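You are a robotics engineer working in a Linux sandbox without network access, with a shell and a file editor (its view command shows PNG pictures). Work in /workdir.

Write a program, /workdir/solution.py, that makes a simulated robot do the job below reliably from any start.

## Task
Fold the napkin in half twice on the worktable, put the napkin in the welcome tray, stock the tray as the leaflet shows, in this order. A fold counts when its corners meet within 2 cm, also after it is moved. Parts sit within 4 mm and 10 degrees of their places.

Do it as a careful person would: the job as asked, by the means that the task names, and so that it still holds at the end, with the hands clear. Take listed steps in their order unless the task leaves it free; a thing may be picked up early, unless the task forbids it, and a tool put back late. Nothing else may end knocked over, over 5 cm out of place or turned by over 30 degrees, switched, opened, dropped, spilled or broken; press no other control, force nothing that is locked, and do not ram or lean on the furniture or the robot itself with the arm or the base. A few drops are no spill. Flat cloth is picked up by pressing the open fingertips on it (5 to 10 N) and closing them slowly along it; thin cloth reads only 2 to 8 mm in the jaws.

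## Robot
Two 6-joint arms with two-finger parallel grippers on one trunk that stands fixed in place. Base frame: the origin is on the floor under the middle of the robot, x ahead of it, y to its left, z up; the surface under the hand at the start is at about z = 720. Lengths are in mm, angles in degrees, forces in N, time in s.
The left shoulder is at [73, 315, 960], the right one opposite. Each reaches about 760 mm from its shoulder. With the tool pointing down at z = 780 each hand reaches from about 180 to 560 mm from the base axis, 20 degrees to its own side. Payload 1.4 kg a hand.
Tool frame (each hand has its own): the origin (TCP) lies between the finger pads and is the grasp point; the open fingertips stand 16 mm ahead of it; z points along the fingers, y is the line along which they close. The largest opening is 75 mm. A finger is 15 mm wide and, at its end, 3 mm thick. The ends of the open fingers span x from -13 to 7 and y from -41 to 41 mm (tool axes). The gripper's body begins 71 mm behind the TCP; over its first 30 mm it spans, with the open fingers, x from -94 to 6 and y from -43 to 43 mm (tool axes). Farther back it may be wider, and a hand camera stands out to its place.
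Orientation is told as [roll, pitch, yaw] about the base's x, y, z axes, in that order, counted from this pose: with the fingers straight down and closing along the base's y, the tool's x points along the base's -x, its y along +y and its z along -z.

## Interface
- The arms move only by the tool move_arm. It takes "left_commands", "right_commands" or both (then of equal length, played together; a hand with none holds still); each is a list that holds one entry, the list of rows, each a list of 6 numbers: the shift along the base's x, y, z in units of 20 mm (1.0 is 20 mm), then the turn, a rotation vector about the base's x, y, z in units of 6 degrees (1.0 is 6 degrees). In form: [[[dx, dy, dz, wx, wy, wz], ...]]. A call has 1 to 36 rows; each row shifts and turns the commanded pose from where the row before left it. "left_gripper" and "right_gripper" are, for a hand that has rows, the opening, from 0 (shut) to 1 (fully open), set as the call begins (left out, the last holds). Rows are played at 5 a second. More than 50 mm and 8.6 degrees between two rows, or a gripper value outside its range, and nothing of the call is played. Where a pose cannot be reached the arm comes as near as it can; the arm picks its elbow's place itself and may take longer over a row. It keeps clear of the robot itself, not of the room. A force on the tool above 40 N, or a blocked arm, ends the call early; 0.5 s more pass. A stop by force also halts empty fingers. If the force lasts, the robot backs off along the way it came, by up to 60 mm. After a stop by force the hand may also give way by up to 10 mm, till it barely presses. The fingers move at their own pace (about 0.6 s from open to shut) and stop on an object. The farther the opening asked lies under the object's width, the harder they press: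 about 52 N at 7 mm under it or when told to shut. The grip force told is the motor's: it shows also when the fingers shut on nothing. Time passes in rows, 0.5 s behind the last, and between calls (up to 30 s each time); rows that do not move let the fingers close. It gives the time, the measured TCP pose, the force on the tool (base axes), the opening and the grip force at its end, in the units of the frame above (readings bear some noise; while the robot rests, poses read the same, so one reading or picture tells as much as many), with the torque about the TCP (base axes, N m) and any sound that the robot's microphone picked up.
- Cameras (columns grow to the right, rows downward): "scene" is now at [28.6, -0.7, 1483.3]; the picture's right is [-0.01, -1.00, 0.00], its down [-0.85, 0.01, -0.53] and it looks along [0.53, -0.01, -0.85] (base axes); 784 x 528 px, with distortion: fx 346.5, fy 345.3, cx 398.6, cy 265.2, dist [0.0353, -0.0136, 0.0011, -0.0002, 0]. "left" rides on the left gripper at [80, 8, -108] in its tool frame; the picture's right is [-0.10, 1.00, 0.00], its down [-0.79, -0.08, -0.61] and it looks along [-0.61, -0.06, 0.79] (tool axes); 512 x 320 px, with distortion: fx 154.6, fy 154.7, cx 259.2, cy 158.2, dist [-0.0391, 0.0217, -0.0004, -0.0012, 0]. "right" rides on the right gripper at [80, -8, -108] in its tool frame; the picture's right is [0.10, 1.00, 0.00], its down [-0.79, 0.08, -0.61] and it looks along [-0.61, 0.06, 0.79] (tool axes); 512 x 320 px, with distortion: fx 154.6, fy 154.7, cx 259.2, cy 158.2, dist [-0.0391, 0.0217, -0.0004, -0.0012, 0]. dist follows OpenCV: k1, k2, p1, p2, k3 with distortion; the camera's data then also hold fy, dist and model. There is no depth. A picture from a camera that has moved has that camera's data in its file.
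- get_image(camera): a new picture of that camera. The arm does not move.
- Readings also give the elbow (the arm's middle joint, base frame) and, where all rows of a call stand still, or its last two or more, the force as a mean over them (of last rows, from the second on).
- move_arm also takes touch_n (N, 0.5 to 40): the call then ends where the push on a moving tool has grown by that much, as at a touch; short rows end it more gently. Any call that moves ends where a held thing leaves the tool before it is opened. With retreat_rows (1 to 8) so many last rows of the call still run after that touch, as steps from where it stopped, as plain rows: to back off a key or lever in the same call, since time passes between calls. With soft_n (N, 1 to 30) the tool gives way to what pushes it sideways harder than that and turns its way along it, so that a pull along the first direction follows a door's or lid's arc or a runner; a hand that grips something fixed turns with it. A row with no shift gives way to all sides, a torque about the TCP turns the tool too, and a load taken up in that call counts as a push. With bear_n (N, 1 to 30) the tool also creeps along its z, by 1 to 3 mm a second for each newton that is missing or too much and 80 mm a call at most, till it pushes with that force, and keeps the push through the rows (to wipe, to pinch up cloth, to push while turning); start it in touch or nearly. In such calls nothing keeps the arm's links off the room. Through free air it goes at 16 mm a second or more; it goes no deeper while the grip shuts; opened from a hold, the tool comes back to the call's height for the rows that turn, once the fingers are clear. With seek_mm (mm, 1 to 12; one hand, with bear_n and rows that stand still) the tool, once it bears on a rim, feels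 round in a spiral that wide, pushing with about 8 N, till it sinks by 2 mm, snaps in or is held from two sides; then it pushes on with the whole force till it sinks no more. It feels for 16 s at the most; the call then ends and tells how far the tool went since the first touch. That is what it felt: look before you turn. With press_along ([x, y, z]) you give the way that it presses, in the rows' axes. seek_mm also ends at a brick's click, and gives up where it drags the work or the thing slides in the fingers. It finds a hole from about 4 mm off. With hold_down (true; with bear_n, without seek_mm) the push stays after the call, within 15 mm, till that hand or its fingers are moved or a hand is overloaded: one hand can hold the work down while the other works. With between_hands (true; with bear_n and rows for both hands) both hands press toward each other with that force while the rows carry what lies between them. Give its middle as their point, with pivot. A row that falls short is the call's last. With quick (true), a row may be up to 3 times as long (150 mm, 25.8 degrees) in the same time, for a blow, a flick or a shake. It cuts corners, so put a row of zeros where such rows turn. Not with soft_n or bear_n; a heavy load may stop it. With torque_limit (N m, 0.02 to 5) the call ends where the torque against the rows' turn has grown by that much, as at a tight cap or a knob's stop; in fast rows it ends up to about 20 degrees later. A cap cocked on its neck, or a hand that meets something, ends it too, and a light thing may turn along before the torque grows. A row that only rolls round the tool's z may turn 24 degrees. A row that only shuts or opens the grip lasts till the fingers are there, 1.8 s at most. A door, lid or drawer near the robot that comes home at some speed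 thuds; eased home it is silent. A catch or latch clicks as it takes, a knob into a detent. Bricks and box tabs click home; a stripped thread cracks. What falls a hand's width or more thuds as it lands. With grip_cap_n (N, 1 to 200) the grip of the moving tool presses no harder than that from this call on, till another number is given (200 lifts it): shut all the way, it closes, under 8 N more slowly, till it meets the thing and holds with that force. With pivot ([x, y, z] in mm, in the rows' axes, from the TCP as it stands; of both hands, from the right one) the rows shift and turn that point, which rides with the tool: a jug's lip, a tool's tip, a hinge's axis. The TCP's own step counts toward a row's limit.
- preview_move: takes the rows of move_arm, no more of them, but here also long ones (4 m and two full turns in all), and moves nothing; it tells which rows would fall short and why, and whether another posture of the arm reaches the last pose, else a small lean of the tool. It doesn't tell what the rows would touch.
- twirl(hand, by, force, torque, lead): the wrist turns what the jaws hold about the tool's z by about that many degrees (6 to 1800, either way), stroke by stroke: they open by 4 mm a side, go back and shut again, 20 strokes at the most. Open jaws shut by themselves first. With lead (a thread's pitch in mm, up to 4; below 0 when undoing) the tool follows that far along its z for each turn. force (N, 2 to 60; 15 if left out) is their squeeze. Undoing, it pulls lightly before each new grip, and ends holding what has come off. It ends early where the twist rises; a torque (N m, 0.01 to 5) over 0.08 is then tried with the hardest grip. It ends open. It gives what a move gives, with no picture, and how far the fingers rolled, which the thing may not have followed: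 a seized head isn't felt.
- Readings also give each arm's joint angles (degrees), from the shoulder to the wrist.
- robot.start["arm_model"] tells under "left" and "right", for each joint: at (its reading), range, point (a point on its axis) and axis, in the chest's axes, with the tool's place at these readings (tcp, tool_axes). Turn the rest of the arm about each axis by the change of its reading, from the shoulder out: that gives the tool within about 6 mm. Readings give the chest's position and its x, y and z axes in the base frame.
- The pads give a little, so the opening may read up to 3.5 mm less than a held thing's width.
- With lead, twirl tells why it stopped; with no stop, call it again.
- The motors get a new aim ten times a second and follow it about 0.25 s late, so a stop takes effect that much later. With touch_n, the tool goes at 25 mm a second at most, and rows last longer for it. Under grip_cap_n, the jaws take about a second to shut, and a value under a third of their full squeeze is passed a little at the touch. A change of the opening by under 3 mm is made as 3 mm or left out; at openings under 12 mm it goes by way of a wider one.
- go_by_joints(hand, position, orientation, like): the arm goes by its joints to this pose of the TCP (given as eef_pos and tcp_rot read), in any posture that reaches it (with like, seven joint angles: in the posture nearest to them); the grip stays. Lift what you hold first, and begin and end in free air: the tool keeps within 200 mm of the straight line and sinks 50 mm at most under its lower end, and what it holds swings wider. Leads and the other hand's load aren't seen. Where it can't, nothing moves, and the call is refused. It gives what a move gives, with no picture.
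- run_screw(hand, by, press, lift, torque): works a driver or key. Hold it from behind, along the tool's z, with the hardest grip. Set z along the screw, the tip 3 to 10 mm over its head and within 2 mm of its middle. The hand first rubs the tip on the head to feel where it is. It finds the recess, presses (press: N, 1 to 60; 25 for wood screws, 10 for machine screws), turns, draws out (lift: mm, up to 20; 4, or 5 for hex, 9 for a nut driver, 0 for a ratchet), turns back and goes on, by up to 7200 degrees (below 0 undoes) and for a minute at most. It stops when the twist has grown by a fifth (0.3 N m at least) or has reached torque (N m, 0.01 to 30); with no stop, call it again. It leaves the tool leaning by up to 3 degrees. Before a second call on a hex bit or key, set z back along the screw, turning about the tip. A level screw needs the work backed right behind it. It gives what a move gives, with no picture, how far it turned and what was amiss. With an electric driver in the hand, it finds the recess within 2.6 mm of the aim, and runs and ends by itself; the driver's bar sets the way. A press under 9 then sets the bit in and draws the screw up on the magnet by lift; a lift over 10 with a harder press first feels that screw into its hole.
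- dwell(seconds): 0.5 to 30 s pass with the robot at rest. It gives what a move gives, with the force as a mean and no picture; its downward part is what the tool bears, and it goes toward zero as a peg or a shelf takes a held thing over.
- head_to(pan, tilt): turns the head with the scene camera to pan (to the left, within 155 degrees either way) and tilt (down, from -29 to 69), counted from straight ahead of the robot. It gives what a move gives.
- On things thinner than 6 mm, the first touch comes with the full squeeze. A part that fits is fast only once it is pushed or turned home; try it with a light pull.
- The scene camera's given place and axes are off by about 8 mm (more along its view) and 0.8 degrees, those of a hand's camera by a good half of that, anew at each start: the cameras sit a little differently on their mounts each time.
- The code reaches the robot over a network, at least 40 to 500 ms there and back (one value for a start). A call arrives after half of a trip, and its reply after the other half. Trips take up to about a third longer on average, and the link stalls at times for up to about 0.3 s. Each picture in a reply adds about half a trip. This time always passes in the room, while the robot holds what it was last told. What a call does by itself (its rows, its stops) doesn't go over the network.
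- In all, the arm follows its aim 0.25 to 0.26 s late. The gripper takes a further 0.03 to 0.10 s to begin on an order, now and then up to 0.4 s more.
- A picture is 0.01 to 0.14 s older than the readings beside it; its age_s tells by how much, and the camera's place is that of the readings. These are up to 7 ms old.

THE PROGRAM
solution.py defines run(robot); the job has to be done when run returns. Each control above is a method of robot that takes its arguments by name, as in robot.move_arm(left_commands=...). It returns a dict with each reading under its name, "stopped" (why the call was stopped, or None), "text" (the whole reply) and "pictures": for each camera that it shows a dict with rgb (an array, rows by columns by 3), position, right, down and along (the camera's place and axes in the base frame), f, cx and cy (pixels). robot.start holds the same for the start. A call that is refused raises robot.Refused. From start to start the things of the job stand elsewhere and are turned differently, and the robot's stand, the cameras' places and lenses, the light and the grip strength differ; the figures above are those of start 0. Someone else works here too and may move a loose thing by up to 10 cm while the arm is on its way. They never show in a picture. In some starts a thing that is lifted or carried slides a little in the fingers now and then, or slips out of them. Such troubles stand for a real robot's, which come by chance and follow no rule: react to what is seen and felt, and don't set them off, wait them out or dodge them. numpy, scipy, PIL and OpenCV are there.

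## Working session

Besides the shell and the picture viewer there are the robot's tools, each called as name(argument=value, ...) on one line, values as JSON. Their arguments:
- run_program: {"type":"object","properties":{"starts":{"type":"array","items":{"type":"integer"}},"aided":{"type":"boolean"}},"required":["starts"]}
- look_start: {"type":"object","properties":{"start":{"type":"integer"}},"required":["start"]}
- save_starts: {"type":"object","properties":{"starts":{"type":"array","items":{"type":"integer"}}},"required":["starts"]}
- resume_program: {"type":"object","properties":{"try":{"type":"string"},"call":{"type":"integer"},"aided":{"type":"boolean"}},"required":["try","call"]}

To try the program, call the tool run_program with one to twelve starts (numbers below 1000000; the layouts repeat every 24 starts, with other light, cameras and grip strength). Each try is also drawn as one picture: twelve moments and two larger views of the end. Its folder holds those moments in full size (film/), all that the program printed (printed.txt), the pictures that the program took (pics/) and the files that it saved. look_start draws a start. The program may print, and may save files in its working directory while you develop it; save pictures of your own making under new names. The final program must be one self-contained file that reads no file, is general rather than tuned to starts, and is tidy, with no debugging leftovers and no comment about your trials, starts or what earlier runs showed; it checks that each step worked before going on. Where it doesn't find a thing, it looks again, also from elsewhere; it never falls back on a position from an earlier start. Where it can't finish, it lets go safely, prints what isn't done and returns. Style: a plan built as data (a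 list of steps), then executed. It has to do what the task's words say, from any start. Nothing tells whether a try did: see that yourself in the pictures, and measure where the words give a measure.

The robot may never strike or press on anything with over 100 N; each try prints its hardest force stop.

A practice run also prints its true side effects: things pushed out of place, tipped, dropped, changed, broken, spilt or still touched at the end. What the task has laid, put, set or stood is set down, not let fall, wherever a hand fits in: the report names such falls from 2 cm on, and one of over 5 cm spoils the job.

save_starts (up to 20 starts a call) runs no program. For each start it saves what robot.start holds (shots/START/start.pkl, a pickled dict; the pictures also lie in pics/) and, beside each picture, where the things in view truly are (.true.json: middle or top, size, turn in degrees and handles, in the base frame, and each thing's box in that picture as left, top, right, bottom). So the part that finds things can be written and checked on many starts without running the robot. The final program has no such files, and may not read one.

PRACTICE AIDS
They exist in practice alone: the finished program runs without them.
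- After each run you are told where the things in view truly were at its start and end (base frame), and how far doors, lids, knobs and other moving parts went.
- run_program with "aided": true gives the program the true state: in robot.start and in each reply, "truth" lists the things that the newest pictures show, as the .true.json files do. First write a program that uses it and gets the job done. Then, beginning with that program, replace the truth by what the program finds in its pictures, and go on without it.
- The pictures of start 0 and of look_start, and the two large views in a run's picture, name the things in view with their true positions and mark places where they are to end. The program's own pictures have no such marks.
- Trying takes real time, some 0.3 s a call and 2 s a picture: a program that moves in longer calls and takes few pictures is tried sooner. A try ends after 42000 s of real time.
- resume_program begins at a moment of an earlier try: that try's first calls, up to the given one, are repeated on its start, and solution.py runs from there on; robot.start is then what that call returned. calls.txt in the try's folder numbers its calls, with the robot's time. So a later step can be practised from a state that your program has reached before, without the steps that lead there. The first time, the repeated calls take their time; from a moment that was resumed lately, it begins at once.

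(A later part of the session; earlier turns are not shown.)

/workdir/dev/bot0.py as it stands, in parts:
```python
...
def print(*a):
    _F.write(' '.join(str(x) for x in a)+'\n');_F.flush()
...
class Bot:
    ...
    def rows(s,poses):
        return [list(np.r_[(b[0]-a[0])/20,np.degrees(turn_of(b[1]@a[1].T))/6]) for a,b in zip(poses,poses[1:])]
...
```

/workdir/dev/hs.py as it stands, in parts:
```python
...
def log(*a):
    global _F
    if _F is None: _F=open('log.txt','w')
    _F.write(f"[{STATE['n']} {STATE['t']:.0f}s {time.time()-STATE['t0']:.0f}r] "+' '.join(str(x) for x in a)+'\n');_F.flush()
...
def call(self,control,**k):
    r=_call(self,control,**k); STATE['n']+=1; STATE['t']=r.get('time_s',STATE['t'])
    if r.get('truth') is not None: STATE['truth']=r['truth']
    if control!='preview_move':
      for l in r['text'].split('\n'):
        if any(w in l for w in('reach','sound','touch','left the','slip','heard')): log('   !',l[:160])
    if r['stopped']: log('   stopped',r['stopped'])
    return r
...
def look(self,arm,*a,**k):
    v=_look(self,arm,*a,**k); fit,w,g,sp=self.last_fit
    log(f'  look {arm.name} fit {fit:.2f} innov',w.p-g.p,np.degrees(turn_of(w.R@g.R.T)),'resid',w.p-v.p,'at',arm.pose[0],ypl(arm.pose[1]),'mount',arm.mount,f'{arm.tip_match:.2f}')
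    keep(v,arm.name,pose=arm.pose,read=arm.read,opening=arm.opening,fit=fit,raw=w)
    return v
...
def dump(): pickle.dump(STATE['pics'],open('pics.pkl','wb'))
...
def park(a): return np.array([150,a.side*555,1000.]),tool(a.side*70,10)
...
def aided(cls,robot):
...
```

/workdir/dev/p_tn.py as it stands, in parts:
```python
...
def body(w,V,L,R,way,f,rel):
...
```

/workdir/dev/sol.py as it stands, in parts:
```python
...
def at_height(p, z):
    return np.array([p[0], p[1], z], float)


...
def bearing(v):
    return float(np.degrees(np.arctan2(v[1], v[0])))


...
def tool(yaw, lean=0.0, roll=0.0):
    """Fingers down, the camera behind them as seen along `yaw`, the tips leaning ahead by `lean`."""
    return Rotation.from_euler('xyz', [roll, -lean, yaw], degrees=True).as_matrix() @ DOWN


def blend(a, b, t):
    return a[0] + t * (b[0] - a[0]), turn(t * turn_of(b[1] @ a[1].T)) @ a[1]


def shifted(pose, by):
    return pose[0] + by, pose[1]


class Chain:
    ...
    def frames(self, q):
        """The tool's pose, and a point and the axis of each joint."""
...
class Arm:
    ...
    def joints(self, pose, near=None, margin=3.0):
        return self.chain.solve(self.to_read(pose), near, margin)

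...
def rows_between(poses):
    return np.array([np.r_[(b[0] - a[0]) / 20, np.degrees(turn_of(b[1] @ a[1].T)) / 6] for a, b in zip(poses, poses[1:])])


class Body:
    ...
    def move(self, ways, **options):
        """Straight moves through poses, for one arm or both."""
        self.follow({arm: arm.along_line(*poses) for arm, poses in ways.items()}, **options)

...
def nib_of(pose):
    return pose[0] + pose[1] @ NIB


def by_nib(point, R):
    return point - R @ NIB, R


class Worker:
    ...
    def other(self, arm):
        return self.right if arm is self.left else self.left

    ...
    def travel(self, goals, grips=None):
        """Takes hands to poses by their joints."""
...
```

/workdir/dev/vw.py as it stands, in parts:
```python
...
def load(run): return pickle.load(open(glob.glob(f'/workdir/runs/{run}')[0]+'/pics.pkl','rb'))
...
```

View /workdir/dev/a.png

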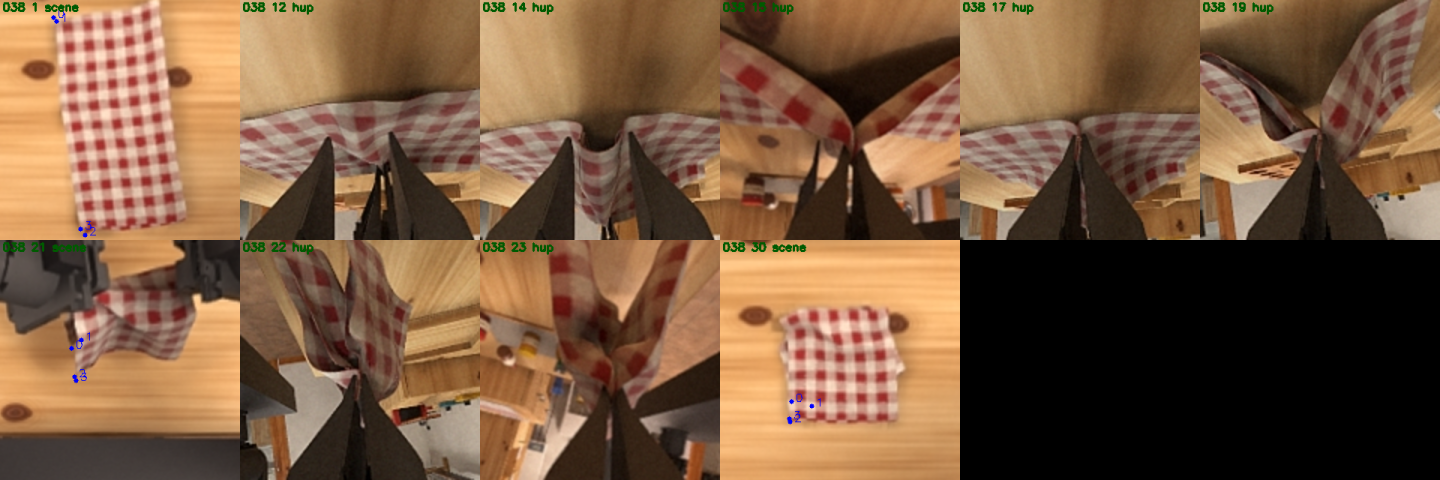

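```bash
cd /workdir/dev
tail -5 ../runs/038_start136/calls.txt | cut -c1-300; cat fric2.py | head -40; ls ../runs/008_start18 ../runs/007_start18
```

```text
105 237.1 s move_arm
106 238.8 s move_arm
107 240.2 s move_arm
108 248.2 s move_arm
109 248.3 s get_image
import sys,pickle; sys.path.insert(0,'/workdir/dev')
from base import *
np.set_printoptions(precision=2,suppress=True,linewidth=170)
am=pickle.load(open('/workdir/shots/0/start.pkl','rb'))['arm_model']
C={h:Chain(am[h],np.array([0,0,960.])) for h in am}
for st in (2,8,19):
  M=pickle.load(open(f'runs/005_start{st}/moves.pkl','rb'))
  for h in C:
    m=[x for x in M if x[0]==h][2:]
    L=np.degrees([C[h].solve(*x[1],x[3])-x[3] for x in m])
    T=[]
    for x in m:
        p,R,P,A=C[h].frames(x[3]); T.append(np.cross(A,p-P)@x[4]/1000+A@x[5])
    T=np.array(T); out=[]
    for j in range(6):
        k=np.polyfit(T[:,j],L[:,j],1); out.append((k[0],k[1],np.std(L[:,j]-np.polyval(k,T[:,j])),np.std(L[:,j])))
    print(st,h,np.array(out).T.ravel())
../runs/007_start18:
calls.txt
film
film.png
pics
pics.pkl
printed.txt
rec.pkl
solution.py

../runs/008_start18:
calls.txt
film
film.png
log.txt
pics
pics.pkl
printed.txt
solution.py
```

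```bash
cd /workdir && python3 dev/fric2.py; grep -h "grip" runs/038*/log.txt runs/037*/log.txt | cut -c1-170; grep -n "ft_torque\|moves" runs/005_start2/solution.py dev/bot0.py | head
```

```text
2 left [-0.62  0.79 -0.65  0.19 -1.57 -3.17 -0.1  -0.07  0.18 -0.45 -0.03 -0.03  0.34  0.76  0.42  0.72  0.46  0.93  0.37  0.84  0.81  0.74  0.49  0.96]
2 right [-0.6   0.69 -0.56  0.28  0.04 -4.06  0.05 -0.2   0.19 -0.2   0.05 -0.04  0.34  0.92  0.52  0.91  0.54  0.97  0.36  0.99  0.81  0.93  0.54  1.01]
8 left [-0.53  0.68 -0.6   0.32 -2.28 -5.44  0.03 -0.05 -0.03 -0.17  0.04  0.12  0.33  0.74  0.31  0.66  0.54  0.96  0.35  0.8   0.69  0.7   0.59  1.03]
8 right [-0.88  0.64 -0.71  0.31 -0.   -2.06 -0.32 -0.2   0.23 -0.25 -0.06 -0.49  0.32  1.01  0.53  0.97  0.53  0.97  0.4   1.05  0.9   1.    0.53  0.98]
19 left [-1.01  0.66 -0.69  0.35 -1.06 -2.52  0.07 -0.04 -0.17 -0.1  -0.05  0.05  0.31  0.74  0.36  0.69  0.61  0.93  0.4   0.81  0.81  0.73  0.62  0.95]
19 right [-0.31  0.99 -0.68  0.32 -1.58 -2.   -0.09 -0.28  0.2  -0.2   0.02 -0.11  0.28  0.89  0.48  0.93  0.59  0.93  0.29  0.99  0.86  0.96  0.62  0.94]
[9 214s 69r]   grip right 3.2 15.5N nib [458.4 -68.2 722.4] [97.9 39.6 -1.8] F [-5.  -1.4  8.1]
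[16 222s 130r]   grip left 2.5 59.9N nib [434.7  31.1 728.6] [-83.   35.9  -0. ] F [-1.7  0.   1.7]
[26 237s 243r]   grip right 30.0 0.1N nib [499.7 -72.2 734. ] [105.2  38.6 -12.8] F [-4.6  0.   0.8] left 29.5 0.0N nib [486.1  33.7 732. ] [-90.2  42.   11.3] F [-5.6  1
[9 163s 39r]   grip left 1.8 60.0N nib [415.3 131.4 717.4] [-91.9  -0.8   0.8] F [-2.9  1.   8.9] right 1.8 60.0N nib [ 405.5 -114.1  719.7] [88.1 -0.3 -0.3] F [-4.9 -2.2
[15 176s 103r]   grip left 29.8 0.1N nib [268.6  99.8 726.5] [-90.6   6.5   7.2] F [ 0.4 -0.5  2.5] right 29.8 0.0N nib [ 268.1 -151.2  726.3] [90.1  5.6 -8. ] F [ 0.2 -0
[31 209s 164r]   grip left 1.8 60.4N nib [ 288.3 -159.   717.9] [-89.1  21.8  -0.5] F [-3.5  6.1  2.5]
[44 230s 248r]   grip left 19.8 0.1N nib [ 278.7 -149.2  746.9] [-88.9  40.5  -0.2] F [ 1.6 -1.2  1.8]
[49 247s 307r]   grip right 2.0 2.6N nib [ 326.4 -137.7  738.3] [ 1.3  0.9 54.9] F [ 1.5 -0.4 -0.2]
[58 260s 361r]   grip right 16.0 0.0N nib [326.9  60.3 738.2] [ 1.1  0.5 -9.7] F [-4.7 -7.8  0.4]
dev/bot0.py:9:        s.robot=robot; s.r=dict(robot.start); s.log=[]; s.moves=[]; s.tag=''; s.n=0
dev/bot0.py:26:    def save(s): pickle.dump(s.log,open('log.pkl','wb')); pickle.dump(s.moves,open('moves.pkl','wb'))
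dev/bot0.py:46:        for h in R: s.moves.append((h,s.cmd[h],s.pose(h),s.q(h),s.r[h+'_contact_force'],s.r[h+'_ft_torque'],s.r['time_s'],s.tag))
```

```bash
cd /workdir/dev && cat > p_cal.py <<'E'
import sys; sys.path.insert(0,'/workdir/dev')
from hs import *
@guarded
def run(robot):
    w=aided(NapkinWork,robot); N=w.N; rec=[]
    for a,p in ((w.left,N+[-120,90,0]),(w.right,N+[-100,-130,0]),(w.left,N+[120,60,0])):
        p=at_height(p,720); w.park(w.other(a)); out=bearing(p-a.chain.base)
        for yaw,lean in ((0,0),(0,30),(70,35),(-70,35),(70,-25),(0,-20)):
            pose=by_nib(p,tool(out+yaw,lean))
            if a.joints(shifted(pose,-30*Z),margin=6) is None: continue
            try:
                w.travel({a:shifted(pose,40*Z)},{a:0}); w.look(a); w.body.move({a:[shifted(pose,6*Z)]},pace=12)
                for d in (0,-10,-20,-30,-40):
                    if a.joints(shifted(pose,d*Z),margin=4) is None: break
                    q=a.joints(shifted(pose,d*Z),margin=1); cur=a.chain.pose(a.q+a.lag); rows=rows_between([blend(cur,a.chain.pose(q),t) for t in (0,.5,1,1,1)])
                    r=w.body.call('move_arm',**{a.name+'_commands':[rows.tolist()]}); a.lag=q-a.q
                    if r['stopped']: a.lag*=0; break
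                    rec.append((a.name,yaw,lean,d,q,a.q.copy(),a.force,np.array(r[a.name+'_ft_torque']),a.chain.frames(a.q),nib_of(a.pose)-p))
                w.body.move({a:[shifted(pose,40*Z)]},pace=15)
            except Trouble as e: log(e)
    pickle.dump(rec,open('rec.pkl','wb'))
E
cp p_cal.py ../solution.py
```

```text
(no output)
```

run_program(starts=[18], aided=true)

```text
start 18: the program ran to its end; ended at 355 s after 157 calls; force stops 2, the hardest at 52 N; side effects: none; picture: runs/039_start18/film.png
truly, at the start (base frame, mm): napkin middle [457.0, 40.0, 742.0], its own corners [[462.0, 38.0, 720.0], [503.0, -40.0, 725.0], [401.0, 6.0, 721.0], [464.0, 132.0, 721.0]], 20% lying open; worktable top [660.0, -5.0, 720.0], turned -90.0 degrees; welcome tray top [477.0, -402.0, 726.0], turned 14.0 degrees; welcome tray middle [462.0, -341.0, 734.0], turned 14.0 degrees; schnapps flask middle [398.0, 492.0, 740.0], turned 4.0 degrees; cranberry jam jar middle [559.0, 401.0, 753.0], turned 155.0 degrees; apricot jam jar middle [326.0, 255.0, 753.0], turned -78.0 degrees; little honey jar middle [495.0, 294.0, 753.0], turned -88.0 degrees; pewter cup middle [492.0, 374.0, 751.0], turned -88.0 degrees; pewter cup middle [601.0, 328.0, 751.0], turned -132.0 degrees; souvenir cow bell middle [420.0, 291.0, 757.0], turned -88.0 degrees; wooden heart middle [339.0, 343.0, 759.0], turned 8.0 degrees; pantry board middle [458.0, 332.0, 724.0], turned -88.0 degrees
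truly, at the end (base frame, mm): napkin middle [455.0, 41.0, 739.0], its own corners [[462.0, 38.0, 720.0], [504.0, -40.0, 725.0], [405.0, 10.0, 721.0], [462.0, 133.0, 721.0]], 21% lying open; worktable top [660.0, -5.0, 720.0], turned -90.0 degrees; welcome tray top [477.0, -402.0, 726.0], turned 14.0 degrees; welcome tray middle [462.0, -341.0, 734.0], turned 14.0 degrees; schnapps flask middle [398.0, 492.0, 740.0], turned 4.0 degrees; cranberry jam jar middle [559.0, 401.0, 753.0], turned 155.0 degrees; apricot jam jar middle [326.0, 255.0, 753.0], turned -78.0 degrees; little honey jar middle [495.0, 294.0, 753.0], turned -88.0 degrees; pewter cup middle [492.0, 374.0, 751.0], turned -88.0 degrees; pewter cup middle [601.0, 328.0, 751.0], turned -132.0 degrees; souvenir cow bell middle [420.0, 291.0, 757.0], turned -88.0 degrees; wooden heart middle [339.0, 343.0, 759.0], turned 8.0 degrees; pantry board middle [458.0, 332.0, 724.0], turned -88.0 degrees; welcome tray leaflet middle [819.0, -100.0, 853.0], turned -87.0 degrees
```

```bash
cd /workdir/dev && cat > t30.py <<'E'
from vw import *
np.set_printoptions(precision=2,suppress=True,linewidth=170)
R=pickle.load(open(glob.glob('/workdir/runs/039*/rec.pkl')[0],'rb'))
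L=[];T=[];J=[]
for n,yaw,lean,d,qc,q,F,M,(p,Rm,P,A),e in R:
    L.append(np.degrees(qc-q)); T.append(np.cross(A,p-P)@F/1000+A@M); J.append(np.cross(A,p+Rm@[7,0,16]-P)/1000)
    if d in(-20,-40): print(n[0],yaw,lean,d,L[-1],F,M,e.round())
L=np.array(L);T=np.array(T)
for j in range(6):
    k=np.polyfit(T[:,j],L[:,j],1); print(j,k,np.std(L[:,j]-np.polyval(k,T[:,j])),np.std(L[:,j]))
E
python3 t30.py
```

```text
l 0 0 -20 [-0.46  2.96 -0.12 -2.81 -0.42 -0.05] [-3.6  1.   9.4] [-0.01 -0.14 -0.05] [-1. -1. -2.]
l 0 0 -40 [-0.43  5.48  0.87 -7.3  -0.35 -0.01] [-4.2  0.4 22.7] [-0.08 -0.25 -0.04] [-1. -1. -2.]
l 0 30 -20 [-0.3   5.1  -0.11 -4.93 -0.49 -0.04] [-11.3   6.8  31. ] [0.06 0.11 0.05] [ 0. -0. -0.]
l 70 35 -20 [-0.07  3.65  0.14 -2.6  -0.47  0.13] [-4.7  0.9 15.6] [-0.04  0.05  0.06] [ 5. -3. -1.]
l 70 35 -40 [-1.21  6.69  0.02 -6.28 -2.48  0.92] [-12.3  -0.2  32.5] [-0.12 -0.1   0.18] [ 3. -2. -4.]
l -70 35 -20 [ 0.83  3.9  -0.21 -3.81  1.71 -0.04] [-5.3  4.5 18.6] [ 0.09 -0.11 -0.06] [-1. -1.  1.]
l -70 35 -40 [ 1.86  6.56  0.36 -8.5   3.42 -0.86] [-7.1 11.5 35.2] [ 0.08 -0.17 -0.18] [-3.  0. -2.]
l 70 -25 -20 [ 0.74  3.23  0.11 -2.26  1.38  0.35] [-1.7  2.6 10.3] [ 0.09 -0.12 -0.04] [ 8. -1.  2.]
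l 70 -25 -40 [ 1.71  4.85  0.83 -6.34  3.2   0.38] [ 1.7  6.  18. ] [ 0.18 -0.14 -0.07] [ 9. -1.  2.]
l 0 -20 -20 [ 0.15  3.31 -0.7  -2.1   0.15  0.09] [-2.4  1.3  8.1] [-0.06 -0.06 -0.02] [ 1. -0.  2.]
l 0 -20 -40 [ 0.19  5.09  0.23 -5.52  0.12  0.13] [-1.3  0.1 15.2] [-0.06 -0.16 -0.01] [ 3. -1.  0.]
r 0 0 -20 [ 0.29  2.84  0.2  -1.27 -0.78  0.45] [-1.2 -0.9  8.5] [-0.05  0.09  0.02] [ 9.  1. -2.]
r 0 0 -40 [ 0.3   5.21  0.97 -5.11 -0.72  0.46] [-3.9 -3.5 18. ] [-0.07  0.12  0.03] [ 9.  1. -3.]
r 0 30 -20 [ 0.44  4.36 -0.27 -3.47  0.05  0.13] [-8.1 -6.3 22.6] [-0.08  0.19  0.02] [ 3. -1. -1.]
r 70 35 -20 [ 0.17  3.67  0.16 -2.86 -0.08 -0.12] [-2.6 -5.3 13.7] [-0.16  0.09  0.08] [5. 1. 1.]
r 70 35 -40 [ 1.03  6.38  0.97 -7.23  1.65 -1.27] [ -6.5 -10.2  28.7] [-0.1   0.1   0.11] [ 5.  1. -1.]
r -70 35 -20 [-0.61  3.66  0.   -3.29 -1.58 -0.31] [-5.8 -2.4 14.8] [-0.01  0.09 -0.11] [2. 1. 2.]
r -70 35 -40 [-1.68  6.47  0.62 -7.61 -3.54  0.95] [-13.2  -1.1  30.8] [ 0.06  0.04 -0.13] [2. 2. 0.]
r 70 -25 -20 [-0.55  3.01 -0.15 -1.73 -0.62 -0.02] [-3.2 -2.4  8.5] [0.08 0.08 0.01] [3. 6. 0.]
r 70 -25 -40 [-1.32  4.61  0.65 -5.52 -2.24 -0.24] [-5.8  0.5 15.7] [ 0.03  0.12 -0.06] [ 3.  7. -1.]
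r 0 -20 -20 [-0.3   2.96 -0.18 -1.69 -0.42 -0.07] [-4.7 -2.6  7.4] [ 0.02 -0.04  0.  ] [4. 3. 1.]
r 0 -20 -40 [-0.33  4.7   0.66 -4.85 -0.32 -0.07] [-2.9 -1.6 12.3] [ 0.07 -0.06  0.02] [ 4.  4. -0.]
l 0 30 -20 [ 0.1   2.18  0.02 -1.21 -0.31 -0.1 ] [-6.4  2.2  5.7] [ 0.04 -0.01  0.03] [ 5.  0. -1.]
l 0 30 -40 [ 0.11  4.49  0.27 -4.08 -0.3  -0.08] [-13.8   3.9  14. ] [ 0.03 -0.02  0.  ] [ 5.  0. -2.]
l 70 35 -20 [ 0.17  1.92  0.42 -1.12  0.11 -0.09] [-2.1  1.2  4.9] [-0.03  0.03 -0.02] [ 5. -1. -1.]
l 70 35 -40 [-0.05  3.87  0.81 -3.66 -0.76 -0.23] [-9.2  2.9 11.7] [-0.05 -0.01  0.06] [ 5. -1. -1.]
0 [-0.71  0.07] 0.324683509958152 0.6246182763689342
1 [-0.74  0.92] 0.5284214346661779 1.7380920915580376
2 [-0.27  0.1 ] 0.3275543431620784 0.3714976330923315
3 [-2.39 -0.31] 1.3901856785845836 2.3077800362842478
4 [-2.92 -0.18] 0.6015101106220246 1.1475684141051161
5 [-1.53  0.04] 0.2841734633619257 0.3465515244514437
```

```bash
cd /workdir; ls dev dev/src; wc -l dev/src/*.py
```

```text
dev:
__pycache__
a.png
b.png
base.py
bot0.py
build.py
cl.py
cloths.pkl
edge.py
foldx.py
fric.py
fric2.py
hs.py
kin0.py
m0.png
m1.png
m2.png
m3.png
mock.py
mont.py
o.txt
p_cal.py
p_f2.py
p_fold.py
p_gt.py
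p_k.py
p_p1.py
p_pt.py
p_ridge.py
p_rv.py
p_sw.py
p_tn.py
reach.py
rect.py
reg.py
reg19.pkl
reg2.pkl
reg44.pkl
reg8.pkl
sm.sh
sol.py
src
src_old1
t1.py
t10.py
t11.py
t12.py
t13.py
t14.py
t15.py
t16.py
t17.py
t18.py
t19.py
t2.py
t20.py
t21.py
t22.py
t23.py
t24.py
t25.py
t26.py
t27.py
t28.py
t29.py
t3.py
t30.py
t4.py
t5.py
t6.py
t7.py
t8.py
t9.py
tips.py
truth.txt
variants.txt
vw.py

dev/src:
a_geometry.py
b_table.py
c_arms.py
d_room.py
g_cloth.py
k_hands.py
m_napkin.py
  211 dev/src/a_geometry.py
  159 dev/src/b_table.py
  333 dev/src/c_arms.py
   35 dev/src/d_room.py
  130 dev/src/g_cloth.py
  102 dev/src/k_hands.py
  314 dev/src/m_napkin.py
 1284 total
```

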